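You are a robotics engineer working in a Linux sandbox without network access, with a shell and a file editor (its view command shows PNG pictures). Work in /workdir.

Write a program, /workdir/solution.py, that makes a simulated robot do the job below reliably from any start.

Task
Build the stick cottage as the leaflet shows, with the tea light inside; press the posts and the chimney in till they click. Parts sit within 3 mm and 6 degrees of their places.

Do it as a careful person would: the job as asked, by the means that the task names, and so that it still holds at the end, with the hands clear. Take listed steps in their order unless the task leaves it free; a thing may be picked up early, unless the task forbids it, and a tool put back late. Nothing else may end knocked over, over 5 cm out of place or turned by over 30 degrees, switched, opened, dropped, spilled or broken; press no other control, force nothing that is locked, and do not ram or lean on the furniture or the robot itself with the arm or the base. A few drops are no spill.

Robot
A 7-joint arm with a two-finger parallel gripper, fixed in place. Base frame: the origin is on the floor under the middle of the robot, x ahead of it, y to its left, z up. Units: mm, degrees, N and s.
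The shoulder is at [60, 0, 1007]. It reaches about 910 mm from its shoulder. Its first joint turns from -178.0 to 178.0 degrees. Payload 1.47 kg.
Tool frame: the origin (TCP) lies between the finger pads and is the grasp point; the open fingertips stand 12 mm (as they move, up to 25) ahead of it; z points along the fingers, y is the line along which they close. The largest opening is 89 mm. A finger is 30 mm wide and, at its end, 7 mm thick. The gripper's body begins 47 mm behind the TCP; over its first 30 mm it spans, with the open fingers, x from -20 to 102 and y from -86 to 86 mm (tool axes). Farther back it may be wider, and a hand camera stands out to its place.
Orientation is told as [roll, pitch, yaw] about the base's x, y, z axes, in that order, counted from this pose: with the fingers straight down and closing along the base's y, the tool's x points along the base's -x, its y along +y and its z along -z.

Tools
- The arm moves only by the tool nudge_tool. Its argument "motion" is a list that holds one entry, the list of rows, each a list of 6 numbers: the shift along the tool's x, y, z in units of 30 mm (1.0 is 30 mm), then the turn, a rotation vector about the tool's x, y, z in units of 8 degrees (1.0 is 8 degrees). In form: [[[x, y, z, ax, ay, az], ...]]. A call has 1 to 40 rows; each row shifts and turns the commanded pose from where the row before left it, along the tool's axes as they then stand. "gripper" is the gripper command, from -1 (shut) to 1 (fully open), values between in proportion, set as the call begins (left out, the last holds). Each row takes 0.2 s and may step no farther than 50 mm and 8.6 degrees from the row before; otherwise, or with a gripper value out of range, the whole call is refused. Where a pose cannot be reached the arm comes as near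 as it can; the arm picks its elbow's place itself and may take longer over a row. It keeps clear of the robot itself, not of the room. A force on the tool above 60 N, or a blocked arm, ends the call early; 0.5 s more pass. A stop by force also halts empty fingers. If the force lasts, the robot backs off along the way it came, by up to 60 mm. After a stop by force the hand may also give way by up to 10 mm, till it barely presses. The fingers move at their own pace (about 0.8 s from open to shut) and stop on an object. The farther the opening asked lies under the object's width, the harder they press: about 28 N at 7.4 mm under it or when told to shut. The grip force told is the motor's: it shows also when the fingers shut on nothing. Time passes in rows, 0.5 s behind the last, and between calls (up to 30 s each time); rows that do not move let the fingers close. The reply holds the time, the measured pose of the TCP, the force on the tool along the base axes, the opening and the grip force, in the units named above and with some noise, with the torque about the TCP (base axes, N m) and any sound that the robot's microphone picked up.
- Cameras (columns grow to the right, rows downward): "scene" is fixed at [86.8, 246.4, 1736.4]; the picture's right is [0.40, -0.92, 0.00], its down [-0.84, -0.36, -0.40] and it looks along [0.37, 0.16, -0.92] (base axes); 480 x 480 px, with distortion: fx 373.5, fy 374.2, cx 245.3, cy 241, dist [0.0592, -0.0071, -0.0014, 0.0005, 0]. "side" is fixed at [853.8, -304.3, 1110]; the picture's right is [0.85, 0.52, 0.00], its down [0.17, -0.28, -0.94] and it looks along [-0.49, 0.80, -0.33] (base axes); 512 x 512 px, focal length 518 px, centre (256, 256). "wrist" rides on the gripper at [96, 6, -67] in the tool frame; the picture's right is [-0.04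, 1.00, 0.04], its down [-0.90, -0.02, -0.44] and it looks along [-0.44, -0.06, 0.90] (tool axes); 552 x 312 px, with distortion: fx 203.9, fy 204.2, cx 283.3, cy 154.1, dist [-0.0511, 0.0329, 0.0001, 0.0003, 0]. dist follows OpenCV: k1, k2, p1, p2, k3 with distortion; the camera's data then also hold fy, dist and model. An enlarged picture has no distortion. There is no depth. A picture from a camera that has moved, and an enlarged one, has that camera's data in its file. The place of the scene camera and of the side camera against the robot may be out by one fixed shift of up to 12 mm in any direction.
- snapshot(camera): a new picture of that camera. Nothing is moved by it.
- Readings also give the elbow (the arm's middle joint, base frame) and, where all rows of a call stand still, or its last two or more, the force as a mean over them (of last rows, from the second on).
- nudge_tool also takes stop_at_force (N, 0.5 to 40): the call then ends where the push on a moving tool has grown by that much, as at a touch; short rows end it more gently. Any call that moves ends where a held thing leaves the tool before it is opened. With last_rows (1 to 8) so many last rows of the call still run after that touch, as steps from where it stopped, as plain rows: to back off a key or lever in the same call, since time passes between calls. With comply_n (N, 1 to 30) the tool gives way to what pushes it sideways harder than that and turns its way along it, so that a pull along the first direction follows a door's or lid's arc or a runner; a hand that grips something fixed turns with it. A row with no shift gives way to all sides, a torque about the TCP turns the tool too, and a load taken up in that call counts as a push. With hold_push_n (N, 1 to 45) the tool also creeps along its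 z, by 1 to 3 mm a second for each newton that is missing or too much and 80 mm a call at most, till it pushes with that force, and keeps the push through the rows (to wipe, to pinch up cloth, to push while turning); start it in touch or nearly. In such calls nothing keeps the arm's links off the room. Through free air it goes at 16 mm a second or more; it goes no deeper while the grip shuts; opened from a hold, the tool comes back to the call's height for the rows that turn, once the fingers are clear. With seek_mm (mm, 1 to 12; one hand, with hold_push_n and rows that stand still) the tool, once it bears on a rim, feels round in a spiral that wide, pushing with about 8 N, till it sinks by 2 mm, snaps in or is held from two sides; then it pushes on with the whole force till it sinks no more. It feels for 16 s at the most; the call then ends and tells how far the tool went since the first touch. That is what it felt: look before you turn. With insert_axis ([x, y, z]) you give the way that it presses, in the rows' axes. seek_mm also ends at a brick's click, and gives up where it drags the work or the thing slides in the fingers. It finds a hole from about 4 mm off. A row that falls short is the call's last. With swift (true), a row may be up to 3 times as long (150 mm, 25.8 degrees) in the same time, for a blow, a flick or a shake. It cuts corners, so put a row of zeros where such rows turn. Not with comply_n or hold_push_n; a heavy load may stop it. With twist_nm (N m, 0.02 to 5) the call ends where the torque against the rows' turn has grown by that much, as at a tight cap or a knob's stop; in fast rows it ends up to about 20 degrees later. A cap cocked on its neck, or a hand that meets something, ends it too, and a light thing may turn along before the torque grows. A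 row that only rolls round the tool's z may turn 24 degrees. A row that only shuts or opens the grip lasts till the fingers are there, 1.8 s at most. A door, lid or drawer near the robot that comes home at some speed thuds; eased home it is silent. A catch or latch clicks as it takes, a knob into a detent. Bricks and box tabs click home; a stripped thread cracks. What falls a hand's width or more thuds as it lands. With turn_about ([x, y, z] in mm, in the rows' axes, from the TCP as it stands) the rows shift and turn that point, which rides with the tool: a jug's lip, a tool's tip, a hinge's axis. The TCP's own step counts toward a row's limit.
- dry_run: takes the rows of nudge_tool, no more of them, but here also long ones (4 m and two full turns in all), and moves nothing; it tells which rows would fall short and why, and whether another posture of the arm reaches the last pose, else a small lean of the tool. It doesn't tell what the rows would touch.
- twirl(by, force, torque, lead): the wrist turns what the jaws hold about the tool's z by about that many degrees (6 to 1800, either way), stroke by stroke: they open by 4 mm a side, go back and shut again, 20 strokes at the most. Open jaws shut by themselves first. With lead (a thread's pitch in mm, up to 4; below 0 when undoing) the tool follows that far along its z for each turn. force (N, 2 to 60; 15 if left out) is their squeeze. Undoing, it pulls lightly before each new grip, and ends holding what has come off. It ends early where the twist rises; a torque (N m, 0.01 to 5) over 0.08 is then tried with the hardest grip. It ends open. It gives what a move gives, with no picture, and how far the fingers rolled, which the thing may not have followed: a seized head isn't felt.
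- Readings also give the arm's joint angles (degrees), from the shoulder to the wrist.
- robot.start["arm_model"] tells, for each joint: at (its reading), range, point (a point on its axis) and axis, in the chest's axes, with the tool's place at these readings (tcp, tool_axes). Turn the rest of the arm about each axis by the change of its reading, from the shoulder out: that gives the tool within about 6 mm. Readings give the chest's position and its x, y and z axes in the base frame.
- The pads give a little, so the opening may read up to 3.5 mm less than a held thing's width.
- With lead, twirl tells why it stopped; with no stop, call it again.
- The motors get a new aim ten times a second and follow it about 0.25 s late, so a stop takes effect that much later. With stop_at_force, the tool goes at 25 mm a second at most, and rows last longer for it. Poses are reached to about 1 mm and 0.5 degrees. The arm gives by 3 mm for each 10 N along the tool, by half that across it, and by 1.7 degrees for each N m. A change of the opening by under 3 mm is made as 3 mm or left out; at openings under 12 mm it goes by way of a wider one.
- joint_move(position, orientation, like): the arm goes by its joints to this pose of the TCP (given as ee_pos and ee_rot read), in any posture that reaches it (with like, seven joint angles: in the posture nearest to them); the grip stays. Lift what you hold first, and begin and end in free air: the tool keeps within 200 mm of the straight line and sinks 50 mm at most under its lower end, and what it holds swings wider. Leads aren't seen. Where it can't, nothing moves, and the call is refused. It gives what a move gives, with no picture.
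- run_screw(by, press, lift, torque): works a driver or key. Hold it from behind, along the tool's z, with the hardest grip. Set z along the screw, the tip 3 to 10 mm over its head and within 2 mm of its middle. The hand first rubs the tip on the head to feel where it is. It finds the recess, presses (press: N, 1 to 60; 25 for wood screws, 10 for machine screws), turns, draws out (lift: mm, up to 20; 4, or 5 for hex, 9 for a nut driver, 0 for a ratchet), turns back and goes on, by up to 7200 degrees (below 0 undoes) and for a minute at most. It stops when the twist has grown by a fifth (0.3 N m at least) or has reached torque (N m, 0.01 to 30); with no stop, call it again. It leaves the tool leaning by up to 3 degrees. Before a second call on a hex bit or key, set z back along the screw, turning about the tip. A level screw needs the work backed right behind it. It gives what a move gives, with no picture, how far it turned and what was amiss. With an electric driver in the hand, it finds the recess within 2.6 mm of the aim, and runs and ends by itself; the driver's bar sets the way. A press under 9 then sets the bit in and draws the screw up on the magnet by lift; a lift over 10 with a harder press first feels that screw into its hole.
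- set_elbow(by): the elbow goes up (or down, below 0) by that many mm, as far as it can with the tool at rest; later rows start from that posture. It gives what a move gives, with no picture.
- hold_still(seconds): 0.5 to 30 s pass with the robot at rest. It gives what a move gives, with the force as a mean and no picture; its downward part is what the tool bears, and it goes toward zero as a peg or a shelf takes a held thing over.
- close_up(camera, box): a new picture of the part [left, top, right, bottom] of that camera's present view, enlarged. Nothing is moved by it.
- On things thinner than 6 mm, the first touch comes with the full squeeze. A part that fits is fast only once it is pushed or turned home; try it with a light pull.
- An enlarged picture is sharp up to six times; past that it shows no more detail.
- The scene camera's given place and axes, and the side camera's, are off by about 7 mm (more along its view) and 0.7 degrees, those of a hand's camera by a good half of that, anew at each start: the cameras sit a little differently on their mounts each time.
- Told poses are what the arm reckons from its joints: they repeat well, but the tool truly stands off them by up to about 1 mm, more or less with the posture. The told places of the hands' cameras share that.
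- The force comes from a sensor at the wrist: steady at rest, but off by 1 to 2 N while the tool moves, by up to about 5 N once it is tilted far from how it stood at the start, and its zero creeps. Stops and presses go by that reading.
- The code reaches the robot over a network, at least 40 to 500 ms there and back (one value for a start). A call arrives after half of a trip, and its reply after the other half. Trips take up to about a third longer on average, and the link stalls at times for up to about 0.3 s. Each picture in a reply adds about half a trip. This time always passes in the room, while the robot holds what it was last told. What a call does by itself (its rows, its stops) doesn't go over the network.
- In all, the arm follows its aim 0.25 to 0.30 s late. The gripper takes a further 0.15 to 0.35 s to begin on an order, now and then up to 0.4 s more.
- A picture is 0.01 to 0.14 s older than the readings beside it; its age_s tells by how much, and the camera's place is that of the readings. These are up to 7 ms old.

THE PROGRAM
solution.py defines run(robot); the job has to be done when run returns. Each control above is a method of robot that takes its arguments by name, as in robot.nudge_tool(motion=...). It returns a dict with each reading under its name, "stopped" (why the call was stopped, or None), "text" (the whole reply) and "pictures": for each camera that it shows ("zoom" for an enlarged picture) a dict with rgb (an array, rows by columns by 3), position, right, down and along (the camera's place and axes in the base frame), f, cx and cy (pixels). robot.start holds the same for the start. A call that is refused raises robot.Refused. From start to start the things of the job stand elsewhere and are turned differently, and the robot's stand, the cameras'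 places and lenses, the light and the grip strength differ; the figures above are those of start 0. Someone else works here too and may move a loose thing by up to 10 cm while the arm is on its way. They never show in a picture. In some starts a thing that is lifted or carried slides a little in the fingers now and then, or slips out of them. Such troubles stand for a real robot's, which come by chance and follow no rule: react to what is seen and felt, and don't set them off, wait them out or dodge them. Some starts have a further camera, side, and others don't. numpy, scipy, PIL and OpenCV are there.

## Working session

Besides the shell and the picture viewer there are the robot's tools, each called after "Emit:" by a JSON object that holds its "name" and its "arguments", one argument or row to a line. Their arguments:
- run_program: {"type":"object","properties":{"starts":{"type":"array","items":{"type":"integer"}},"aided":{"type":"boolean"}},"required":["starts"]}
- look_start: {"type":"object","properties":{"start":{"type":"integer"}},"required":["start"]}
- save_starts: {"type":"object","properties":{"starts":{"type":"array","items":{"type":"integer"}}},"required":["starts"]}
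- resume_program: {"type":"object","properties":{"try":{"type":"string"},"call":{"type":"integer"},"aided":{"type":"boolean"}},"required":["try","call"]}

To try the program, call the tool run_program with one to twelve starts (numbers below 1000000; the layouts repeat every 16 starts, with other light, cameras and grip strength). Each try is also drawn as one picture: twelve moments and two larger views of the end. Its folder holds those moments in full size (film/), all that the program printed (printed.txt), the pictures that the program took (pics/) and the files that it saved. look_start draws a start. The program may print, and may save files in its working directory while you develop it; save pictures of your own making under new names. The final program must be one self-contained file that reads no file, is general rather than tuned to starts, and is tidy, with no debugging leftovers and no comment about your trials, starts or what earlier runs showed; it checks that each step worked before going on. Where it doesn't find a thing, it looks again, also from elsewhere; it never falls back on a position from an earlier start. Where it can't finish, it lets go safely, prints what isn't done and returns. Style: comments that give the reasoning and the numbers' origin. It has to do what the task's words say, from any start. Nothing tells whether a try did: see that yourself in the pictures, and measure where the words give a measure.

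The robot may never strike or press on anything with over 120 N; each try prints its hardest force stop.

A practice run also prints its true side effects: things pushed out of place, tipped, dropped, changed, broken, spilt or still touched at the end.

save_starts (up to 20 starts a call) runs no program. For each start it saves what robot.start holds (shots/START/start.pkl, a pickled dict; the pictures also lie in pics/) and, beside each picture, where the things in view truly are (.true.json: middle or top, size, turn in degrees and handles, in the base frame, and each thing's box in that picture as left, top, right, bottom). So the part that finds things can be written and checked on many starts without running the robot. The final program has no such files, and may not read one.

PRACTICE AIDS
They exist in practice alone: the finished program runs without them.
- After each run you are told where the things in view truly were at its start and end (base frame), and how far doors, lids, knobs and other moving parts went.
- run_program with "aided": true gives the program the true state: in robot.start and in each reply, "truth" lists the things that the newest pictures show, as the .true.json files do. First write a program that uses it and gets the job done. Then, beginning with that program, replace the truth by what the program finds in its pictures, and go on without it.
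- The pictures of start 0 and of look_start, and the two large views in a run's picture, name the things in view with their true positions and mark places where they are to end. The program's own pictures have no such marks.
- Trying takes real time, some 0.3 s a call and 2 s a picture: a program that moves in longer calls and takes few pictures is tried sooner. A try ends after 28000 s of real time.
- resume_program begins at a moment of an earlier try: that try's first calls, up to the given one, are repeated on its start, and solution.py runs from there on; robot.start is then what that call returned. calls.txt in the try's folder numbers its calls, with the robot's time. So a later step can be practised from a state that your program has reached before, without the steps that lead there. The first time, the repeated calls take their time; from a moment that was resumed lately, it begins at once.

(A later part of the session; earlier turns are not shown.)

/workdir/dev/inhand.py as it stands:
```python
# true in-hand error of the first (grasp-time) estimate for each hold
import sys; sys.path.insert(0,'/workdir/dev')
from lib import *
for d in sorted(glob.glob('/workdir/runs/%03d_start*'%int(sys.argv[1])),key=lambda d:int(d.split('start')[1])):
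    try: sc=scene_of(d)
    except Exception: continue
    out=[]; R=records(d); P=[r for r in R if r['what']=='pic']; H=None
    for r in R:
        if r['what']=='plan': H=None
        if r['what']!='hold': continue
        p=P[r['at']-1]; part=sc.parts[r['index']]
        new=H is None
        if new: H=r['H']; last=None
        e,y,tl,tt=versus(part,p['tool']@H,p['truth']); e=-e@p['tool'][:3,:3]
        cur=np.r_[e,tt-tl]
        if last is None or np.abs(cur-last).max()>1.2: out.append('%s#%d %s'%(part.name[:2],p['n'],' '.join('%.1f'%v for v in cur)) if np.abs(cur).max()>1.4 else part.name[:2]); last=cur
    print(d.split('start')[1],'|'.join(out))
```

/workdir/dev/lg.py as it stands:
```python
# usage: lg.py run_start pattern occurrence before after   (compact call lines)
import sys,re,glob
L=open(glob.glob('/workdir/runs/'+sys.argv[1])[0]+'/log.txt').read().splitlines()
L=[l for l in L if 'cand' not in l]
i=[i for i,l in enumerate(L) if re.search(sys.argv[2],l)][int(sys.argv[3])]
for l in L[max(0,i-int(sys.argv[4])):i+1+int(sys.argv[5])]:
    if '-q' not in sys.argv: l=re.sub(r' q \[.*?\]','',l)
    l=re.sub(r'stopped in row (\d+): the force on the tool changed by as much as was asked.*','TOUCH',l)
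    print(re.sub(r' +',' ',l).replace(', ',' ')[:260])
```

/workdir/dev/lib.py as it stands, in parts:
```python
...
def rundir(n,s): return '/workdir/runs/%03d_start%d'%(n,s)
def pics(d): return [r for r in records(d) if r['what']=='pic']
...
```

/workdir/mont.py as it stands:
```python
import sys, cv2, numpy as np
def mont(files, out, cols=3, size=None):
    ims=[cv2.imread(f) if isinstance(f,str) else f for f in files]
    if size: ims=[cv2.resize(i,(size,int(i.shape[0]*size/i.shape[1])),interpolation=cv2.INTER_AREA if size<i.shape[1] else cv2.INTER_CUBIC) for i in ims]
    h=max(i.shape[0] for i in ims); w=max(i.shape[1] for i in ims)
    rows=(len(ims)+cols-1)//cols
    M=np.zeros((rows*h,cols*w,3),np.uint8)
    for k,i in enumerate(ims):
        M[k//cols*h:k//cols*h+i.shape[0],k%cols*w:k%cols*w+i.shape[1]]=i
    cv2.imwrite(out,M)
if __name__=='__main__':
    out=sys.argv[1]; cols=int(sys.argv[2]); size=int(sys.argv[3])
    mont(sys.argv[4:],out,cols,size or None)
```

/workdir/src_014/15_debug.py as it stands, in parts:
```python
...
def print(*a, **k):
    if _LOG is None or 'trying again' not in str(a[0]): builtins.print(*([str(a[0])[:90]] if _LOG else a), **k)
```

View /workdir/v/show.png

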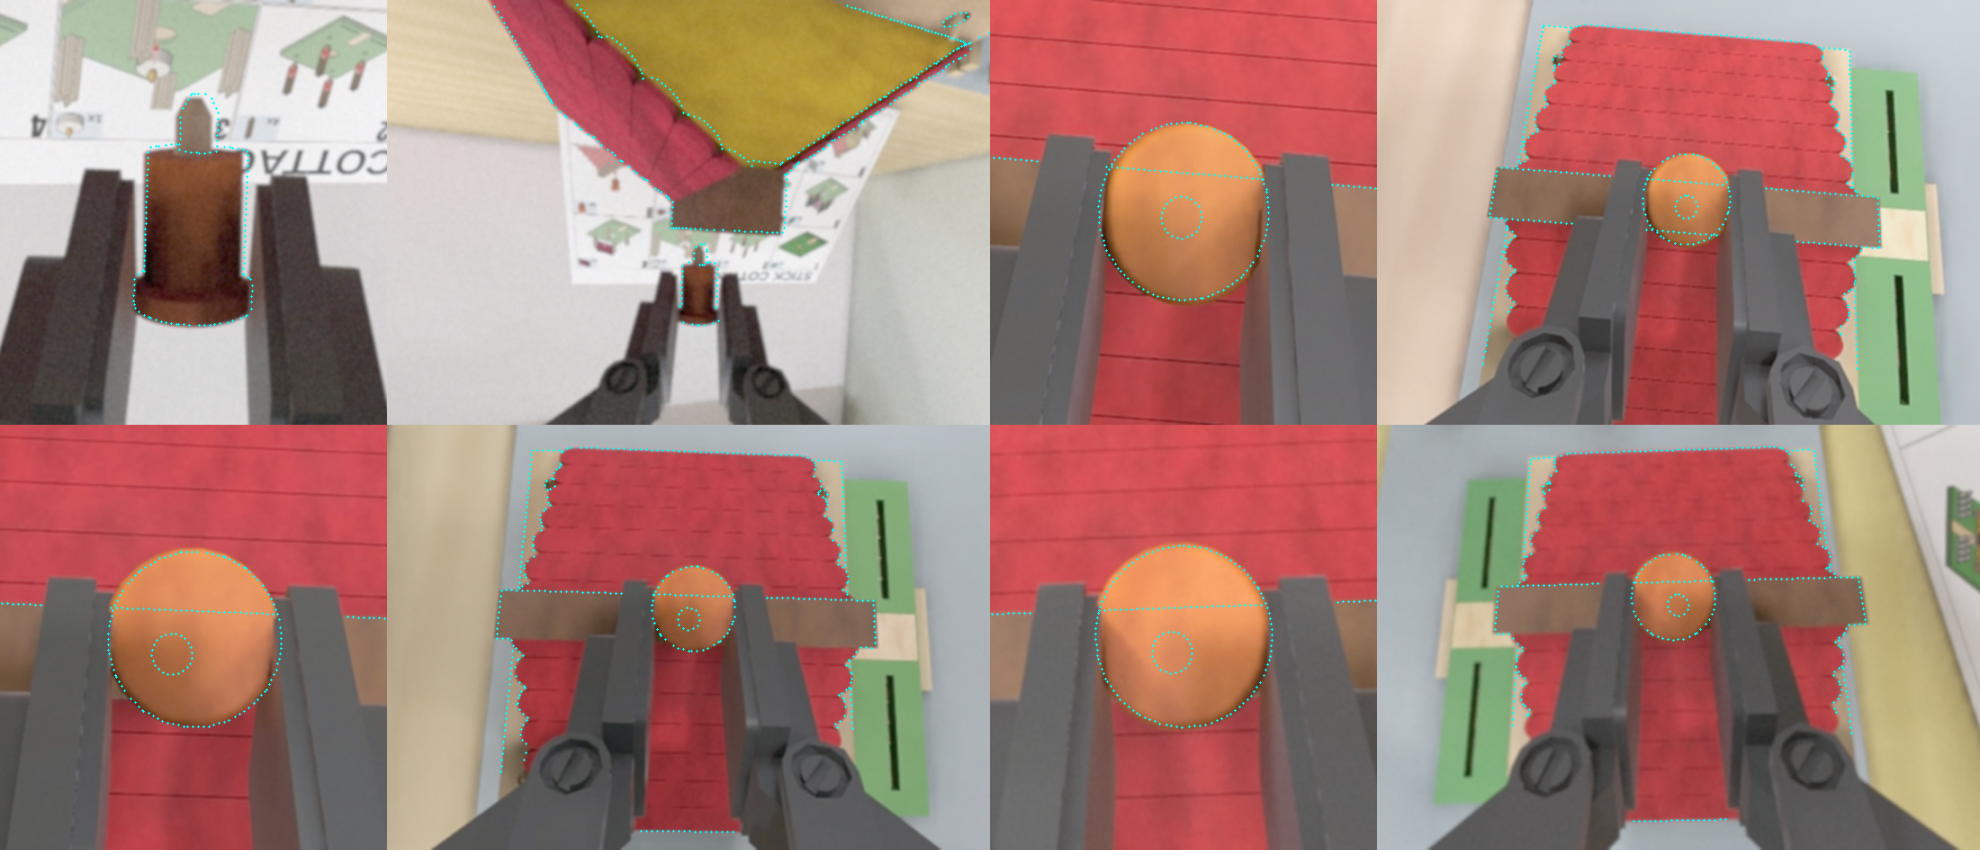

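```bash
cd /workdir && export OMP_NUM_THREADS=1 OPENBLAS_NUM_THREADS=1 && python3 - <<'E'
import sys; sys.path.insert(0,'dev')
from lib import *
for s,a,b in ((3,134,176),(13,138,168),(9,142,156)):
    P=pics(rundir(14,s)); print(s,' '.join('%d:%s/w%.0f'%(p['n'],[t['tilt'] for t in p['truth'] if t['name']=='chimney'][0],p['w']) for p in P[a:b] if any(t['name']=='chimney' for t in p['truth'])))
E
python3 dev/inhand.py 14 | sed -E 's/(\||^[0-9]+ )(po|wi|pl|do|ro|te|ch|fe)(\|(po|wi|pl|do|ro|te|ch|fe))*\|/\1/g'; for s in 0 1 3 4; do python3 dev/lg.py 014_start$s 'PLAN fence' 0 0 400 | grep -E 'PLAN|host|lowered|hold|SLID' | cut -c1-60 | sed -E 's/(host \[ ?[^ ]+ [^ ]+).*/\1/; s/PLAN fence True//' | tr '\n' ';'; echo; done
```

```text
3 134:85/w31 135:85/w13 136:85/w13 137:85/w24 138:85/w24 139:85/w24 140:85/w24 141:86/w18 142:86/w18 143:85/w28 144:85/w28 145:85/w36 146:85/w36 147:11/w18 148:11/w18 149:11/w18 150:11/w18 151:11/w18 152:11/w18 153:11/w18 154:11/w18 155:11/w18 156:11/w18 157:11/w18 158:10/w18 159:11/w18 160:11/w18 161:11/w18 162:11/w18 163:85/w28 164:85/w28 165:85/w36 166:85/w36 167:10/w18 168:11/w18 169:10/w18 170:10/w18 171:9/w18 172:9/w18 173:9/w18 174:10/w18 175:9/w18
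13 138:85/w24 139:85/w37 140:85/w37 141:11/w19 142:11/w19 143:11/w19 144:11/w19 145:11/w19 146:11/w19 147:11/w19 148:11/w19 149:12/w19 150:11/w19 151:11/w19 152:11/w19 153:11/w19 154:10/w19 155:10/w19 156:10/w19 157:85/w29 158:85/w29 159:85/w37 160:85/w36 161:3/w19 162:2/w19 163:0/w29 164:0/w29 165:0/w22 166:0/w22 167:0/w4
9 142:60/w23 143:60/w35 144:60/w35 145:0/w18 146:1/w18 147:1/w18 148:1/w18 149:0/w18 150:1/w18 151:1/w18 152:1/w18 153:1/w18 154:0/w18 155:0/w18
0 wi#105 0.1 0.7 4.1 -0.2|fe
1 do#144 2.2 0.8 -2.2 0.6|ch#156 0.9 -1.5 -1.3 1.7|fe#188 -0.8 0.9 2.1 0.7
2 po#75 0.6 0.2 -1.6 -0.1|pl#93 2.3 0.4 -1.2 -0.1|ro
3 wi#122 1.8 -0.3 -1.2 -0.3|ch#147 0.6 -2.6 0.0 10.8|ch#167 -1.0 -2.2 -1.0 9.7|fe
4 te#87 -1.5 -0.4 -0.1 0.8|ro#117 0.7 0.6 4.2 -0.2|fe
6 po#63 1.1 -0.3 1.6 -0.1|po#75 -0.9 -0.1 2.4 -0.3|pl#93 1.5 0.4 -0.6 -0.4|ro#117 -0.2 0.4 6.3 0.5|fe
7 fe
9 wi#127 -0.3 -0.9 0.6 1.7|fe#162 -1.4 0.2 0.1 0.7|fe
11 po#81 0.0 -0.1 3.9 4.7|po
13 po#75 1.6 -0.8 1.1 0.8|te#87 0.3 1.4 3.9 0.9|pl#93 3.7 -0.1 -1.3 0.6|wi#99 2.0 1.7 -0.7 -0.2|wi#105 2.6 1.2 -1.2 -0.0|ro#135 0.6 1.9 -1.1 0.7|ch#141 -1.0 2.7 -1.1 10.7|ch#161 1.6 -0.4 -1.3 2.4|fe#173 0.2 0.9 0.3 1.8
14 fe
15 pl#117 1.8 -0.3 -0.7 -0.3|do#135 0.8 0.2 3.9 -0.3|fe#153 2.3 -0.3 2.4 0.9|fe
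 32.18 slant 30.34 30.00 askew 0.00 short 0 w;hold [-0. 0.04 -0. 0.49 0. 0.21];host [ 0.7 0.54;lowered [ 0.64 1.41 10.98];hold [ 0. -0. 0. 0.11 -0. -0.03];host [-0.16 0.15;lowered [ 0.23 0.29 10.82];hold [ 0. -0.02 0.5 -0.12 -0. -0.2 ];host [0.15 0.01;lowered [-1.39 -0.31 -0.88]; 33.43 slant 30.25 30.00 askew 0.00 short 0 w;hold [-0.5 0.07 -0.5 0.39 0. -0.38];host [-0.72 0.06;lowered [-0.21 -0.01 -0.13];
 36.77 slant 30.45 30.02 askew 0.00 short 0 w;hold [ 0.5 0.05 0. 0.3 -0. 0.93];host [-0.01 0.01;lowered [ 0.63 0.55 11.51];hold [ 0.5 -0.22 0. -0.4 -0. -0.02];host [ 0. -0.21;lowered [0. 0.3 0.2]; 24.44 slant 29.89 29.98 askew 0.00 short 0 w;hold [-0. 0.1 -0. -0.1 0. 0.87];host [ 0.39 0.31;lowered [ 0.64 -0.86 0.52];
 29.61 slant 29.90 30.00 askew 0.00 short 0 w;hold [ 0. -0.19 0.5 0.17 -0. -0.75];host [ 0.09 -0.11;lowered [ 0.31 -0.15 -0.26]; 35.23 slant 29.74 30.00 askew 0.00 short 0 w;hold [ 0. -0.01 0. -0.27 -0. 0.64];host [ 0.37 -0.14;lowered [ 0.1 0.53 11.37];hold [ 0. 0.02 0. -0.34 0. 0.57];host [-0.08 0.1;lowered [ 0.24 -0.45 -0.06];
 27.32 slant 29.85 30.01 askew 0.00 short 0 w;hold [-0. -0.01 -0. -0.73 0. 0.07];host [ 0.26 -0.27;lowered [ 1.03 0.45 11.76];hold [-0. 0.01 -0. -1.38 0. -0.16];host [ 0.07 0.25;lowered [0.26 1.21 0.53]; 29.13 slant 30.18 29.99 askew 0.00 short 0 w;hold [ 0. -0.05 -0.5 -0.22 -0. -0.33];host [-0.69 0.13;lowered [ 0.23 -0.04 0.12];
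```

```bash
cd /workdir && wc -l src/*.py && cat build.py && ls dev runs st
```

```text
  155 src/10_geometry.py
   34 src/15_debug.py
  132 src/20_models.py
   53 src/25_kinds.py
  240 src/30_vision.py
  245 src/40_arm.py
  230 src/50_scene.py
  124 src/60_setup.py
  139 src/70_finding.py
  179 src/75_planning.py
  288 src/80_builder.py
   48 src/90_run.py
 1867 total
import glob,sys,re
final='final' in sys.argv
extra=[a for a in sys.argv[1:] if a.endswith('.py')]
out=''
for f in sorted(glob.glob('/workdir/src/*.py')):
    if final and 'debug' in f: continue
    if extra and f.split('/')[-1].startswith('9'): continue
    t=open(f).read()
    if final: t=''.join(l for l in t.splitlines(True) if not l.rstrip().endswith('#DBG'))
    out+=t
for e in extra: out+=open(e).read()
compile(out,'solution.py','exec')
open('/workdir/solution.py','w').write(out.rstrip()+'\n')
print(len(out.splitlines()),'lines')
dev:
base0.py
cal.py
cal0.pkl
design.py
det.py
dims.py
dims2.py
e1.py
e2.py
e3.py
e4.py
e5.py
ed.py
inhand.py
lg.py
lib.py
ovh.py
plans.py
rect.py
show.py
slide.py
sm.py

runs:
002_start0
004_start0
005_start0
006_start0
007_start13
007_start4
008_start0
008_start1
008_start10
008_start11
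008_start12
008_start2
008_start3
008_start5
008_start6
008_start7
008_start8
008_start9
009_start16
009_start17
009_start18
009_start21
009_start23
009_start26
009_start27
009_start41
010_start1
010_start10
010_start12
010_start3
011_start0
011_start11
011_start13
011_start14
011_start15
011_start2
011_start4
011_start5
011_start6
011_start7
011_start8
011_start9
012_start2
013_start2
014_start0
014_start1
014_start11
014_start13
014_start14
014_start15
014_start2
014_start3
014_start4
014_start6
014_start7
014_start9

st:
10_1.pkl
10_10.pkl
10_12.pkl
10_3.pkl
11_0.pkl
11_11.pkl
11_13.pkl
11_14.pkl
11_15.pkl
11_4.pkl
11_5.pkl
11_6.pkl
11_7.pkl
11_8.pkl
11_9.pkl
9_16.pkl
9_18.pkl
```

```bash
cd /workdir && cat src/10_geometry.py src/15_debug.py src/20_models.py src/25_kinds.py
```

```text
import itertools
from contextlib import suppress
from dataclasses import dataclass
from functools import cached_property, lru_cache

import cv2
import numpy as np
from scipy.optimize import least_squares
from scipy.spatial import ConvexHull, cKDTree
from scipy.spatial.transform import Rotation

# ----------------------------------------------------------------------------
# Geometry. Poses are 4 x 4 matrices; lengths are in mm, angles in degrees.
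# ----------------------------------------------------------------------------

EX, EY, UP = np.eye(3)
inv, norm = np.linalg.inv, np.linalg.norm


def unit(v):
    v = np.asarray(v, float)
    return v / np.maximum(norm(v, axis=-1, keepdims=True), 1e-12)


def pose(position=(0, 0, 0), axes=np.eye(3)):
    T = np.eye(4)
    T[:3, :3], T[:3, 3] = axes, position
    return T


def shift(x, y, z):
    return pose((x, y, z))


def turn(x, y, z):
    """The pure rotation with this rotation vector."""
    return pose(axes=cv2.Rodrigues(np.radians([float(x), y, z]))[0])


def rotvec(T):
    return Rotation.from_matrix(T[:3, :3]).as_rotvec(degrees=True)


def apply(T, points):
    return np.asarray(points, float) @ T[:3, :3].T + T[:3, 3]


def nudged(T, step):
    """T shifted by step[:3] and turned about its origin by step[3:], both in the outer axes."""
    return pose(T[:3, 3] + step[:3], (turn(*step[3:]) @ T)[:3, :3])


def offset(A, B):
    """The step for which nudged(A, step) is B."""
    return np.r_[B[:3, 3] - A[:3, 3], rotvec(B[:3, :3] @ A[:3, :3].T)]


def gap(A, B):
    """Distance and angle between two poses."""
    step = offset(A, B)
    return norm(step[:3]), norm(step[3:])


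def angle(a, b):
    return np.degrees(np.arccos(np.clip(unit(a) @ unit(b), -1, 1)))


def heading(v):
    return np.degrees(np.arctan2(v[1], v[0]))


def raised(T, height):
    return shift(0, 0, height) @ T


def between(points, low, high):
    """Those of the points that lie in the box with these corners."""
    return points[cv2.inRange(points[None], low, high)[0] > 0] if len(points) else points


def box(x, y, z):
    """A box's corners. Each argument is a (low, high) span or a half size."""
    return np.array(list(itertools.product(*[(-a, a) if np.isscalar(a) else a for a in (x, y, z)])), float)


def lathe(*rings, sides=24):
    """Corners of a round body about z from (radius, height) pairs."""
    a = np.arange(sides) * 2 * np.pi / sides
    return np.vstack([np.c_[r * np.cos(a), r * np.sin(a), np.full(sides, float(z))] for r, z in rings])


def oblong(x, y, z):
    """A level rectangle, anticlockwise, from its half sizes and height."""
    return np.array([[-x, -y, z], [x, -y, z], [x, y, z], [-x, y, z]], float)


class Shape:
    """A rigid thing: convex solids (colour, corners) and the rims of its dark holes and grooves
    (colour around the hole, corners running anticlockwise as seen from outside)."""

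    def __init__(self, solids, rims=(), scale=1.0):
        self.solids = [np.asarray(corners, float) * scale for _, corners in solids]
        self.colours = np.array([colour for colour, _ in solids])
        self.corners = np.vstack(self.solids)
        self.hull = self.corners[ConvexHull(self.corners).vertices]
        self.low, self.high = self.corners.min(0), self.corners.max(0)
        self.middle = (self.low + self.high) / 2
        self.radius = norm(self.corners - self.middle, axis=1).max()
        planes, edges, self.triangles = [], [], []
        for colour, corners in zip(self.colours, self.solids):
            hull = ConvexHull(corners)
            faces, face = np.unique(hull.equations.round(4) + 0.0, axis=0, return_inverse=True)
            planes.append(faces)
            self.triangles.extend(corners[hull.simplices])
            for i, k in itertools.product(range(len(face)), range(3)):
                j = hull.neighbors[i, k]
                if i < j and face[i] != face[j]:
                    a, b = corners[np.delete(hull.simplices[i], k)]
                    edges.append((a, b, faces[face[i], :3], faces[face[j], :3], colour, False))
        for colour, rim in rims:
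            rim = rim * scale
            normal = unit(np.cross(rim[1] - rim[0], rim[2] - rim[1]))
            for a, b in zip(rim, np.roll(rim, -1, 0)):
                edges.append((a, b, normal, unit(np.cross(normal, b - a)), colour, True))
        self.planes = np.vstack(planes)
        self.first_plane = np.cumsum([0] + [len(p) for p in planes[:-1]])
        self.edges = [np.array(column) for column in zip(*edges)]

    def depth(self, points):
        """How far the points lie outside (negative: inside); a lower bound near corners."""
        heights = points @ self.planes[:, :3].T + self.planes[:, 3]
        return np.maximum.reduceat(heights, self.first_plane, axis=1).min(1)

    def cast(self, eye, rays):
        """Distance to the first hit of each ray (inf for none) and the colour there."""
        rate = rays @ self.planes[:, :3].T
        rate[np.abs(rate) < 1e-9] = 1e-9
        t = -(self.planes[:, :3] @ eye + self.planes[:, 3]) / rate
        enter = np.maximum.reduceat(np.where(rate < 0, t, 0), self.first_plane, axis=1)
        leave = np.minimum.reduceat(np.where(rate > 0, t, np.inf), self.first_plane, axis=1)
        enter[enter >= leave] = np.inf
        return enter.min(1), self.colours[enter.argmin(1)]

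    @cached_property
    def skin(self):
        """Points some 4 mm apart all over the surface, for clearance checks."""
        points = [self.corners]
        for a, b, c in self.triangles:
            n = int(max(norm(b - a), norm(c - a), norm(c - b)) / 3) + 1
            i, j = np.triu_indices(n + 1)
            points.append(a + np.outer(i / n, b - a) + np.outer(1 - j / n, c - a))
        points = np.vstack(points)
        return np.vstack([points[np.unique(np.floor(points / 4), axis=0, return_index=True)[1]], self.hull])


import time, pickle, traceback
np.set_printoptions(suppress=True, linewidth=250, precision=2)
_LOG = None
_N = [0, time.time()]
def note(*a):
    if _LOG is None:
        if globals().get('VERBOSE'): print(*a)
    else:
        _LOG.write(' '.join(('%.2f' % x) if isinstance(x, float) else str(x) for x in a) + '\n'); _LOG.flush()
_USUAL = {'stopped','text','time_s','ee_pos','ee_rot','wrist_force','ft_torque','width','gripper_force','joint angles','elbow',"joints allow a turn about the tool's z of",'chest position','chest axes','truth','pictures','mean force','arm_model'}
def note_reply(arm, r):
    note('      .%d t%.0f/%.0f' % (getattr(arm.robot,'n',0), r['time_s'], time.time() - _N[1]), r['ee_pos'], r['ee_rot'], 'F', arm.force.round(1), 'w', r['width'], 'q', [int(v) for v in r['joint angles']], (r['stopped'] or '')[:150], {k: v for k, v in r.items() if k not in _USUAL and not k.startswith('stopped')} or '')
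def note_picture(arm, r):
    p = dict(r['pictures']['zoom'])
    if _LOG is not None:
        p['rgb'] = cv2.imencode('.jpg', np.ascontiguousarray(p['rgb']), [1, 97, cv2.IMWRITE_JPEG_SAMPLING_FACTOR, cv2.IMWRITE_JPEG_SAMPLING_FACTOR_444])[1]
        keep('pic', n=_N[0], pic=p, tool=arm.tool, w=arm.opening, C=arm.correction, B=arm.balance, truth=r.get('truth'))
        note('      pic', _N[0]); _N[0] += 1
def keep(what, **k):
    if _LOG is not None:
        with open('log.pkl', 'ab') as f: pickle.dump(dict(k, what=what, at=_N[0]), f)
class Counted:
    def __init__(s, r):
        global _LOG
        _LOG = open('log.txt', 'w')
        s._r = r; s.n = 0; s.start = r.start; s.Refused = r.Refused
    def __getattr__(s, k):
        s.n += 1
        return getattr(s._r, k)


import builtins
def print(*a, **k):
    if _LOG is None or 'trying again' not in str(a[0]): builtins.print(*([str(a[0])[:90]] if _LOG else a), **k)
# ----------------------------------------------------------------------------
# The kit and the hand. Sizes were measured on enlarged pictures and hold for a
# baseboard of 190 x 220; the whole kit is scaled by the baseboard that is seen.
# ----------------------------------------------------------------------------

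SOCKETS = [(-60, 88), (60, 88), (-60, -32), (60, -32)]
RECESS = (0, 28)
SLOTS = [(-52, -92), (52, -92)]


def baseboard_shape(scale):
    """Origin: the middle of the top; y runs from the garden path to the back."""
    rims = [oblong(5.3, 5.3, 0) + (*at, 0) for at in SOCKETS] + [oblong(30.6, 2.6, 0) + (*at, 0) for at in SLOTS]
    rims.append(lathe((19, 0)) + (*RECESS, 0))
    return Shape([("green", box(95, 110, (-12, 0))), ("wood", box(95, 110, (-16, -12))),
                  ("wood", box(13, (-110, -37), (-1, 0.1)))], [("green", rim) for rim in rims], scale)


def holders_shape(scale):
    """The holders on the grey kit board (880 x 320 x 9). Origin: the middle of the board's top."""
    wood = [box(6, span, (0, 20)) + (x + end, y, 0) for x in (-350, -200) for y in (0, 110)
            for end in (-48, 48) for span in ((-9.6, -1.6), (1.6, 9.6))]
    wood += [box(12, 12, (0, 12)) + (x, -115, 0) for x in (-346, -284, -222, -160)]
    wood += [box(36, 9, (0, 10)) + (365, y, 0) for y in (-90, 10)]
    wood += [box(5, 30, (0, 6)) + (x, 20, 0) for x in (-100.5, 100.5)]
    wood += [box(30, 5, (0, 6)) + (0, y, 0) for y in (-95.5, 135.5)]
    wood.append(lathe((10, 0), (10, 12), sides=12) + (245, -105, 0))
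    return Shape([("wood", corners) for corners in wood], scale=scale)


def post_shape(scale):
    """Origin: the shoulder above the tenon. A groove runs up each side and opens out at the top."""
    solids = [("wood", box(8, 8, (0, 78))),
              ("wood", np.vstack([oblong(3.8, 3.8, -11), box(5, 5, (-8.6, 0))])),
              ("wood", lathe((2.6, 78), (1.8, 89), (0.9, 93), sides=10))]
    prong = np.vstack([box((1.5, 8), (1.5, 8), (78, 78)), box((3.8, 8), (3.8, 8), (84, 84))])
    groove = np.array([[8, -1.5, 4], [8, 1.5, 4], [8, 1.5, 78], [8, -1.5, 78]])
    quarters = [turn(0, 0, a) for a in (0, 90, 180, 270)]
    return Shape(solids + [("wood", apply(Q, prong)) for Q in quarters],
                 [("wood", apply(Q, groove)) for Q in quarters], scale)


def slab(profile, thickness):
    """An (x, z) profile given a thickness along y."""
    return np.array([(x, y, z) for x, z in profile for y in (-thickness / 2, thickness / 2)], float)


def arc(x, z, radius, start, points=7):
    return [(x + radius * np.cos(a), z + radius * np.sin(a)) for a in np.radians(np.linspace(0, 180, points) + start)]


def stick(row):
    """A round-ended craft stick, 113.2 x 13.2 x 2.4, lying along x in that row of a stack."""
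    z = 13.2 * (row + 0.5)
    return slab(arc(50, z, 6.6, -90) + arc(-50, z, 6.6, 90), 2.4)


def panel_shape(colour, scale):
    """Origin: the middle of the lower edge. Six round-ended sticks and two battens; both faces are alike."""
    solids = [(colour, stick(row)) for row in range(6)]
    solids += [(colour, box((x - 3, x + 3), 2.6, (0, 76))) for x in (-36, 36)]
    if colour == "yellow":
        solids.append(("brown", slab([(-15, 0), (15, 0)] + arc(0, 42, 15, 0), 6)))
    if colour == "teal":
        solids.append(("white", box(18.7, 2.2, (20.5, 58))))
    return Shape(solids, scale=scale)


def roof_shape(scale):
    """Origin: the middle of the underside; the ridge runs along y."""
    solids = [("wood", box(76, 70, (0, 3))), ("yellow", slab([(-75, 3), (75, 3), (0, 55.5)], 108)),
              ("brown", box(7, 56, (52, 71)))]
    slope = shift(76, 0, 3) @ turn(0, -55, 0) @ shift(1.1, 0, 0) @ turn(0, 0, 90)
    solids += [("red", apply(slope, stick(row)) * (side, 1, 1)) for row in range(7) for side in (-1, 1)]
    rims = [("wood", lathe((3, 3), sides=12) + (x, y, 0)) for x in (-60, 60) for y in (-60, 60)]
    return Shape(solids, rims + [("brown", lathe((3.3, 71), sides=12))], scale)


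def chimney_shape(scale):
    """Origin: the shoulder above the peg."""
    return Shape([("orange", lathe((8, 0), (8, 22))), ("orange", lathe((9.5, 21), (9.5, 25))),
                  ("wood", lathe((1.5, -9), (3, -6), (3, 0), sides=12))], scale=scale)


def light_shape(scale):
    """Origin: the middle of the underside."""
    return Shape([("white", lathe((16.5, 0), (17.5, 1), (17.5, 19), (16.5, 20))),
                  ("wood", lathe((2.5, 20), (4.5, 26), (3, 33), (0.7, 38), sides=12))], scale=scale)


def fence_shape(scale):
    """Origin: the middle of the lower edge. Four pickets on a bevelled foot, and a rail."""
    solids = [("white", np.vstack([oblong(29, 1, 0), box(30, 2, (2.5, 15))])), ("white", box(30, 2, (29.5, 33.5)))]
    solids += [("white", slab([(x - 5, 14), (x + 5, 14)] + arc(x, 42, 5, 0), 2.4)) for x in (-24, -8, 8, 24)]
    return Shape(solids, scale=scale)


def fingertip(opening):
    """How far the fingertips stand ahead of the TCP: they swing on links of 55 mm."""
    return np.sqrt(55 ** 2 - (opening / 2 - 9) ** 2) - 30


def finger_boxes(opening):
    """Pad, its backing, its joint and two steps of the outer link, for both fingers (tool frame)."""
    y, tip = opening / 2, fingertip(opening)
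    one = [box(15.5, (y, y + 6.5), (tip - 40, tip)), box(8, (y + 6, y + 13.5), (tip - 45, tip - 8)),
           box(15, (y + 3, y + 17), (tip - 75, tip - 39)), box(9, (y + 13, y + 27), (tip - 75, tip - 44)),
           box(9, (y + 25, y + 51 - y / 5), (min(-75, tip - 105), tip - 54))]
    return one + [corners * (1, -1, 1) for corners in one]


# The rest of the hand: the housing (two steps), the block on its back, the camera, its stalk (two steps), the wrist.
HAND_BODY = [box(28, 51, (-85, -47)), box(37, 51, (-150, -85)), box((-56, -30), 18, (-122, -77)),
             box((70, 112), 19, (-104, -61)), box((35, 62), 7, (-130, -100)), box((60, 85), 7, (-115, -85)),
             box(45, 52, (-290, -150))]


@lru_cache(maxsize=32)
def finger_shape(opening):
    return Shape([("black", corners) for corners in finger_boxes(opening)])


@lru_cache(maxsize=32)
def hand_boxes(opening):
    """Middles and half sizes of the hand's boxes, and points along their edges (tool frame)."""
    boxes = np.array(finger_boxes(opening) + HAND_BODY)
    middles, halves = boxes.mean(1), np.ptp(boxes, axis=1) / 2
    grid = np.array(list(itertools.product((-1, -0.5, 0, 0.5, 1), repeat=3)))
    edges = grid[np.sum(np.abs(grid) == 1, axis=1) >= 2]
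    return middles, halves, (middles[:, None] + halves[:, None] * edges).reshape(-1, 3)


# ----------------------------------------------------------------------------
# How each kind of part can lie, be held and go in.
# ----------------------------------------------------------------------------


@dataclass
class Grip:
    """A way to hold a part. The hand may come from any side round the closing axis."""
    anchor: tuple     # the point that should lie between the pads
    axis: np.ndarray  # the fingers close along this
    width: float
    bite: float       # how far the fingertips should pass the anchor
    least: float      # how far within a pad's edges the anchor has to lie at least
    cost: float = 0.0
    askew: int = 0    # a thin part turns to the pads as they close, from this many degrees off


@dataclass
class Kind:
    colour: str       # the paint by which it is spotted
    folds: int        # it looks the same at so many turns about its z
    rests: list       # how else than upright it can lie on a level top
    steady: list      # the ways in which it may be put down there
    holders: list     # its poses in the kit board's holders
    grips: list
    entry: float      # how far it goes into its seat
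    crown: tuple      # the height at which, and the opening with which, the fingertips can press on it
    clicks: bool = False

    @cached_property
    def spins(self):
        return [turn(0, 0, 360 * i / self.folds) for i in range(self.folds)]


ROUND = 24
UPRIGHT, ON_SIDE, ON_HEAD = np.eye(4), turn(90, 0, 0), turn(180, 0, 0)
POST = Kind("wood", 4, [ON_SIDE], [ON_SIDE], [shift(x, -115, 13) for x in (-160, -222, -284, -346)],
            [*(Grip((0, 0, z), EY, 16, 14, 2, cost=(70 - z) / 5) for z in range(70, 0, -15)),
             Grip((0, 0, -7), EY, 10, 3, 2, cost=20)], 11, (84, 6), clicks=True)
LIGHT = Kind("white", ROUND, [ON_SIDE, turn(136, 0, 0)], [UPRIGHT, ON_SIDE], [], [Grip((0, 0, 16), EY, 35, 6, 1)], 8, (20, 16))
ROOF = Kind("red", 2, [ON_SIDE, turn(0, 135, 0)], [UPRIGHT], [], [Grip((0, 0, 64), EX, 14, 5, 1)], 9, (71, 0))
CHIMNEY = Kind("orange", ROUND, [turn(85, 0, 0), ON_HEAD], [turn(85, 0, 0)], [],
               [Grip((0, 0, 21), EY, 19, 12, 2)], 9, (25, 0), clicks=True)
FENCE = Kind("white", 2, [ON_SIDE], [ON_SIDE], [shift(365, y, 0) for y in (-90, 10)],
             [Grip((0, 0, 33), EY, 4, 8, 2, askew=12), Grip((0, 0, 32), EX, 60, 8, 0.5, cost=30)], 12, (47, 12))


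def panel_kind(colour):
    # Between the battens and over the window and door, the faces are flat.
    return Kind(colour, 2, [ON_SIDE], [], [shift(x, y, 0) for x in (-200, -350) for y in (0, 110)],
                [Grip((0, 0, 71), EY, 2.4, 10, 4, askew=24)], 84, (79.2, 0))
```

```bash
cd /workdir && cat src/80_builder.py src/90_run.py
```

```text
# ----------------------------------------------------------------------------
# Building: find a part, take it, set it in, see that it sits.
# ----------------------------------------------------------------------------

SURE = 0.58   # how well a part has to show to count as found
HOVER = 55    # from this far back the fingertips clear a post's pin, and the camera sees a whole panel


class Builder:
    def __init__(self, arm, scene):
        self.arm, self.scene, self.pilot = arm, scene, Pilot(arm, scene)
        self.shunned = []     # tool poses that led nowhere in the present step
        self.grasped = None   # how the held part lay in the tool frame when the fingers closed

    # Seeing ------------------------------------------------------------------

    def on_kit(self, x, y):
        return apply(self.scene.kit, np.array([x, y, 30]) * self.scene.scale)

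    def survey(self):
        """Find all parts before touching any, so that the hand knows what to keep clear of."""
        scene = self.scene
        views = [view for at in ((-300, -10), (0, -70), (320, -20)) for view in self.pilot.look_round(self.on_kit(*at), 330)]
        for part in scene.parts:
            part.pose, quality = spot(part, views, scene, scene.kit[:3, 3], 620)
            note('spotted', part.name, float(quality))  #DBG
            if quality < SURE:
                part.lose()
        for part in scene.parts:
            if part.pose is None:
                self.search(part)

    def search(self, part, hunches=()):
        """Look for a part from all sides: first where it was last seen, then all over the kit."""
        places = [self.on_kit(x, y) for x in (-380, -190, 0, 190, 380) for y in (-110, 70)]
        if part.last_seen is not None:
            last = np.r_[apply(part.last_seen, part.shape.middle)[:2], places[0][2]]
            places = [last] + sorted(places, key=lambda place: norm(place - last))
        views = []
        for place in places:
            views = views[-32:] + self.pilot.look_round(place, 280)
            T, quality = spot(part, views, self.scene, place, 260, hunches)
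            note('searched', part.name, float(quality), T is not None and apply(T, part.shape.middle))  #DBG
            if quality >= SURE:
                part.pose = T
                return
        raise Hopeless(f"the {part.name} is nowhere to be seen")

    def confirm(self, part, views, slack=(2, 2, 0.7, 1, 1, 4)):
        """Add a picture from where the hand is and refine the part's pose by all of them."""
        others = self.scene.things(part)
        views.append(self.arm.look(part.corners))
        T, share = fit(part.shape, part.pose, views, others, slack)
        note('confirm', offset(part.pose, T), share)  #DBG
        if any(belied(view, part.shape, T, others) for view in views):
            part.lose()
            raise Mishap(f"the {part.name} isn't where it was")
        part.pose = T

    def check_hold(self):
        """See how the part lies in the fingers now: it may have tipped, slid or turned between the pads."""
        arm, part = self.arm, self.arm.held
        others, expected = self.scene.things(part), arm.tool @ self.grasped
        view = arm.look(apply(expected, part.shape.hull), 14)
        keep('hold', name=part.name, H=self.grasped, poses=[p.pose for p in self.scene.parts], index=self.scene.parts.index(part))  #DBG
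        T, _ = fit(part.shape, expected, [view], others, (0.05, 0.5, 0.05, 1.5, 0.05, 1.5), (2, 1, 0.6), axes=arm.tool[:3, :3])
        in_hand = slide_on_pads(view, part.shape, arm.tool, inv(arm.tool) @ T, others) @ inv(arm.tool) @ T
        note('SLID' if gap(self.grasped, in_hand)[0] > 2 else 'hold', offset(self.grasped, in_hand))  #DBG
        if belied(view, part.shape, arm.tool @ in_hand, others):
            raise Mishap(f"the {part.name} doesn't show in the fingers")
        arm.in_hand = in_hand

    def check_host(self, host):
        """See the baseboard or roof from the posture in which the part will go in. That takes out the arm's own
        error there, and whatever the kit has crept under the presses."""
        arm = self.arm
        others = self.scene.things(host, arm.held) + [(arm.held.shape, arm.tool @ arm.in_hand)]
        T, share = fit(host.shape, host.pose, [arm.look(host.corners)], others, (1.5, 1.5, 0.05, 0.02, 0.02, 0.15), (3, 2, 1, 0.6))
        note('host', offset(host.pose, T), share)  #DBG
        if share > 0.4:
            host.pose = T

    # Handling ----------------------------------------------------------------

    def approach(self, goal, start, opening=None):
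        """Go to the start of a straight way to the goal; a goal that the arm can't get to is not planned again."""
        try:
            self.pilot.go(start, opening, onward=line_to(start, goal))
        except NoWay:
            self.shunned.append(goal)
            raise

    def take(self, part, plan):
        arm, views = self.arm, []
        pick = part.pose @ plan.taking
        self.approach(pick, backed_off(pick, HOVER), plan.approach)
        self.confirm(part, views)
        pick = part.pose @ plan.taking
        arm.move(backed_off(pick, 40), rest=0)
        if arm.move(pick, step=5, touch=5) and gap(arm.tool, pick)[0] > 3:
            part.lose()
            raise Mishap(f"the hand met something on its way to the {part.name}")
        self.confirm(part, views)   # someone may have moved it meanwhile
        # Closing centres the part and turns it to the pads; in their plane it stays as it was seen.
        miss = offset(np.eye(4), inv(part.pose @ plan.taking) @ arm.tool) * (1, 0, 1, 0, 1, 0)
        arm.set_opening(0)
        # A part taken askew may turn all the way only once it is off the ground.
        if not max(1, plan.width - 4.5) < arm.opening < plan.width + 4 + 0.3 * gap(plan.taking, plan.hold)[1]:
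            part.lose()
            arm.set_opening(plan.approach)
            raise Mishap(f"the fingers didn't close on the {part.name}")
        self.grasped = inv(plan.hold @ nudged(np.eye(4), miss))
        arm.held, arm.in_hand = part, self.grasped
        if arm.move(raised(arm.aim, max(30, part.kind.entry + 4)), step=5, touch=15):
            self.shunned.append(pick)
            self.let_go(plan.approach)
            raise Mishap(f"the {part.name} doesn't come free")
        arm.clicked = False

    def lower(self, tool, entry):
        """Go down to this pose, easing over chamfers and through tight grooves. Gives how far short the tool ends."""
        arm, foot = self.arm, self.arm.in_hand[:3, 3]

        def short():
            return apply(arm.tool, foot) - apply(tool, foot)

        for _ in range(12):
            inside = short()[2] < entry - 10   # grooves rub with up to 4 N
            if not arm.move(shift(*short()[:2], -2) @ tool, step=4 if inside else 2.5, touch=7 if inside else 3):
                break
            if short()[2] < 2.5 or arm.push(6, arm.tool[2, 3] - 3) or short()[2] < 2.5:
                break
        note('lowered', short())  #DBG
        return short()[2]

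    def put(self, plan, host, seat, press=False):
        """Set the held part into a seat on the host, and let go."""
        arm, part = self.arm, self.arm.held
        entry = part.kind.entry * self.scene.scale

        def tool(height):
            return raised(host.pose @ seat @ plan.spin @ inv(arm.in_hand), height)

        self.approach(tool(plan.short), tool(entry + 22))
        # If it doesn't go in where it is seen to belong, try round about: most of all along the pads.
        for along, across in ((0, 0), (0, 0), (1.6, 0), (-1.6, 0), (0, 1.5), (0, -1.5), (3.5, 0), (-3.5, 0)):
            self.check_hold()
            arm.move(tool(entry + 8), step=8)
            self.check_host(host)
            aside = pose(unit(np.cross(arm.tool[:3, 1], UP)) * along + arm.tool[:3, 1] * across)
            arm.poise(aside @ tool(entry + 3))
            short = self.lower(tool(plan.short), entry - plan.short)
            if short < 3.5:
                if press and not plan.short:
                    arm.push(30, arm.tool[2, 3] - 2.5)   # the click takes 1.2 mm; more is the part sliding in the fingers
                return self.let_go(plan.release, host.pose @ seat @ plan.spin)
            # A part that jams well inside rights itself once it is let go; pulling at it would lift the baseboard.
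            if short + plan.short < entry - 20 or arm.move(raised(arm.aim, entry + 22 - short - plan.short), step=5, touch=5):
                return self.let_go(plan.release)
        self.shunned.append(tool(plan.short))
        raise Mishap(f"the {part.name} doesn't go in")

    def let_go(self, opening, expected=None):
        """Open the fingers, draw back and see how the part has settled."""
        arm, part, views = self.arm, self.arm.held, []
        part.pose = arm.tool @ arm.in_hand if expected is None else expected
        arm.held = arm.in_hand = None
        arm.set_opening(opening)
        views.append(arm.look(part.corners))
        arm.move(backed_off(arm.aim, HOVER), step=12)
        self.confirm(part, views, (1, 1, 3, 2, 2, 3))

    def press_home(self, part):
        """Press a part that stands proud in its seat from above, with the fingertips."""
        arm, scene = self.arm, self.scene
        height, opening = part.kind.crown
        top, points = apply(part.pose, (0, 0, height * scene.scale)), scene.obstacles(part)
        options = []
        for side in range(0, 360, 90) if part.kind.folds > 2 else (90, 270):   # across a thin part, not along it
            T = pose(top + fingertip(opening) * UP, hand_facing(heading(part.pose[:3, 0]) + side))
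            if room(points, T, opening) > 2 and (q := arm.posture(arm.eased(T, None))) is not None:
                options.append((strain(q) + np.abs(q - arm.joints).max() / 60, side, T))
        if not options:
            return False
        T = min(options)[2]
        self.approach(T, raised(T, 25))
        arm.set_opening(opening)
        arm.poise(raised(T, 12))
        if arm.move(raised(T, -part.kind.entry), step=2.5, touch=3 if part.kind.clicks else 8) and part.kind.clicks:
            arm.clicked = arm.push(50, arm.tool[2, 3] - 6) or arm.clicked   # no push fit takes over 42 N
        part.pose = raised(part.pose, arm.tool[2, 3] - T[2, 3])
        arm.move(raised(arm.aim, HOVER), step=12)
        self.confirm(part, [], (1, 1, 3, 2, 2, 3))
        return True

    def bring(self, part, host, seat):
        """Move the part to its seat, or, where no single hold will do, to where it can be taken anew."""
        scene, goal = self.scene, host.pose @ seat
        planner = Planner(self.arm, scene, part, self.shunned)
        may_drop = part.kind.entry - 6   # it is guided once it is 6 mm in
        keep('plan', index=scene.parts.index(part), poses=[p.pose for p in scene.parts], seated=[p.seated for p in scene.parts], goal=goal, base=scene.base.pose, n=getattr(self.arm.robot, 'n', 0), shunned=self.shunned)  #DBG
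        plan, direct = planner.plan(part.pose, goal, may_drop, EASY), True
        if plan is None and (detour := planner.detour(part.pose, goal, may_drop)) is not None:
            host, seat, plan, direct = scene.holders, inv(scene.holders.pose) @ detour[0], detour[1], False
        if (plan := plan or planner.plan(part.pose, goal, may_drop)) is None:
            raise Hopeless(f"there is no way to take the {part.name} as it lies")
        note('PLAN', part.name, direct, plan.cost, 'slant', float(slant(part.pose @ plan.taking)), float(slant(host.pose @ seat @ plan.spin @ plan.hold)), 'askew', gap(plan.taking, plan.hold)[1], 'short', plan.short, 'w', plan.width)  #DBG
        for T in (part.pose @ plan.taking, host.pose @ seat @ plan.spin @ plan.hold):
            if not self.arm.can_assume(T):
                self.shunned.append(T)
                raise NoWay("the arm would meet the robot's body")
        self.take(part, plan)
        self.put(plan, host, seat, press=direct and part.kind.clicks)

    def recover(self):
        """After a mishap: get the fingers empty without dropping anything, and the hand clear."""
        arm, part = self.arm, self.arm.held
        if part is not None:
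            arm.follow([arm.aim], rest=3)   # on nothing, the fingers will have shut by now
            if arm.opening > 1:
                return self.lay_down()
            part.pose, arm.held, arm.in_hand = arm.tool @ arm.in_hand, None, None
            part.lose()
        if self.scene.floor_room(arm.tool, arm.opening) < 130:
            arm.move(backed_off(arm.aim, HOVER), step=12)

    def lay_down(self):
        """Put the held part down gently: at a waystation if this hold allows one, else as it hangs, on a free spot."""
        arm, part = self.arm, self.arm.held
        planner = Planner(arm, self.scene, part)
        options = []
        for station, spin in itertools.product(planner.waystations(), part.kind.spins):
            T = station @ spin @ inv(arm.in_hand)
            if (slant(T) < 80 and (berth := planner.berth(T, arm.opening, 5))
                    and (q := planner.posture(T, inv(arm.in_hand))) is not None):
                options.append((slant_cost(T) + berth[0] + strain(q), len(options), T, berth[1]))
        hanging = apply(arm.tool @ arm.in_hand, part.shape.hull)
        options = [option[2:] for option in sorted(options)[:4]]
        options += [(pose(at - (*hanging.mean(0)[:2], hanging[:, 2].min())) @ arm.tool, arm.opening + 12)
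                    for at in planner.free_spots()]
        for T, opening in options:
            with suppress(NoWay):
                self.approach(T, raised(T, 40))
                arm.poise(raised(T, 25))
                arm.move(raised(T, -15), step=3, touch=3)
                return self.let_go(opening)
        arm.move(raised(arm.aim, self.scene.levels[0] - hanging[:, 2].min()), step=5, touch=4)
        return self.let_go(arm.opening + 12)

    # Steps -------------------------------------------------------------------

    def proud(self, part, goal):
        """How far the part stands up out of its seat; infinite if it isn't in it. The task allows 3 mm and
        6 degrees, of which a little is left for the measurement."""
        miss = part.middle - apply(goal, part.shape.middle)
        turned = angle(part.pose[:3, 2], goal[:3, 2])
        if part.kind.folds != ROUND:
            turned = min(gap(part.pose, goal @ spin)[1] for spin in part.kind.spins)
        note('sits', miss, float(turned)) if norm(miss[:2]) < 20 else None  #DBG
        return miss[2] if norm(miss[:2]) < 2.7 and turned < 5 and miss[2] < part.kind.entry - 3 else np.inf

    def carry_out(self, step):
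        arm, scene, self.shunned = self.arm, self.scene, []
        host = next(p for p in (scene.base, *scene.parts) if p.name == step.host)
        seat = pose(np.array(step.place) * scene.scale) @ turn(0, 0, step.yaw)
        part = min((p for p in scene.parts if p.name == step.part and not p.seated),
                   key=lambda p: gap(p.pose, host.pose @ seat)[0])
        note('STEP', step.part)  #DBG
        arm.clicked = pressed = False
        for _ in range(14):
            try:
                if arm.held is not None or part.pose is None:
                    self.recover()
                if part.pose is None:
                    self.search(part, [host.pose @ seat, part.last_seen])
                proud = self.proud(part, host.pose @ seat)
                if proud < 2 and (arm.clicked or not part.kind.clicks):
                    part.seated = True
                    return
                pressed = proud < np.inf and not pressed   # where pressing hasn't helped, it is taken out again
                if not (pressed and self.press_home(part)):
                    self.bring(part, host, seat)
            except Mishap as mishap:
                print(f"{step}: {mishap}; trying again")
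                note('MISHAP', mishap)  #DBG
        raise Hopeless(f"the {part.name} won't go into its place")


# ----------------------------------------------------------------------------
# The job.
# ----------------------------------------------------------------------------


@dataclass
class Step:
    number: int   # on the leaflet
    part: str
    place: tuple  # of the part's origin on its host
    yaw: float = 0.0
    host: str = "baseboard"

    def __str__(self):
        return f"step {self.number} ({self.part})"


# The leaflet's first step, the baseboard, lies ready.
STEPS = [*(Step(2, "post", (*at, 0)) for at in SOCKETS),
         Step(3, "tea light", (*RECESS, -8)),
         Step(4, "plain wall", (0, 88, 0)),
         *(Step(5, "window panel", (x, 28, 0), yaw=90) for x in (60, -60)),
         Step(6, "door panel", (0, -32, 0)),
         Step(7, "roof", (*RECESS, 83.5)),
         Step(8, "chimney", (0, 0, 70.5), host="roof"),
         *(Step(9, "fence", (*at, -12)) for at in SLOTS)]


def run(robot):
    robot = Counted(robot)  #DBG
    arm, builder, to_do = Arm(robot), None, list(STEPS)
    try:
        builder = Builder(arm, calibrate(arm, find_baseboard(arm)))
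        keep('scene', base=builder.scene.base.pose, scale=builder.scene.scale, start={k: v for k, v in robot.start.items() if k != 'pictures'}, lens=dict(arm.lens))  #DBG
        builder.survey()
        while to_do:
            builder.carry_out(to_do[0])
            del to_do[0]
        builder.pilot.view_from(builder.scene.base.middle, builder.pilot.outward(builder.scene.base.middle) + 150, 50, 400)
        arm.enlarge()  #DBG
        print("The cottage is built.")
    except (Mishap, Hopeless, robot.Refused) as trouble:
        note(traceback.format_exc())  #DBG
        if builder is not None:
            with suppress(Mishap, robot.Refused):
                builder.recover()
        print(f"Stopped: {trouble}. Not done: {', '.join(map(str, to_do))}.")
    except Exception: note(traceback.format_exc())  #DBG
```

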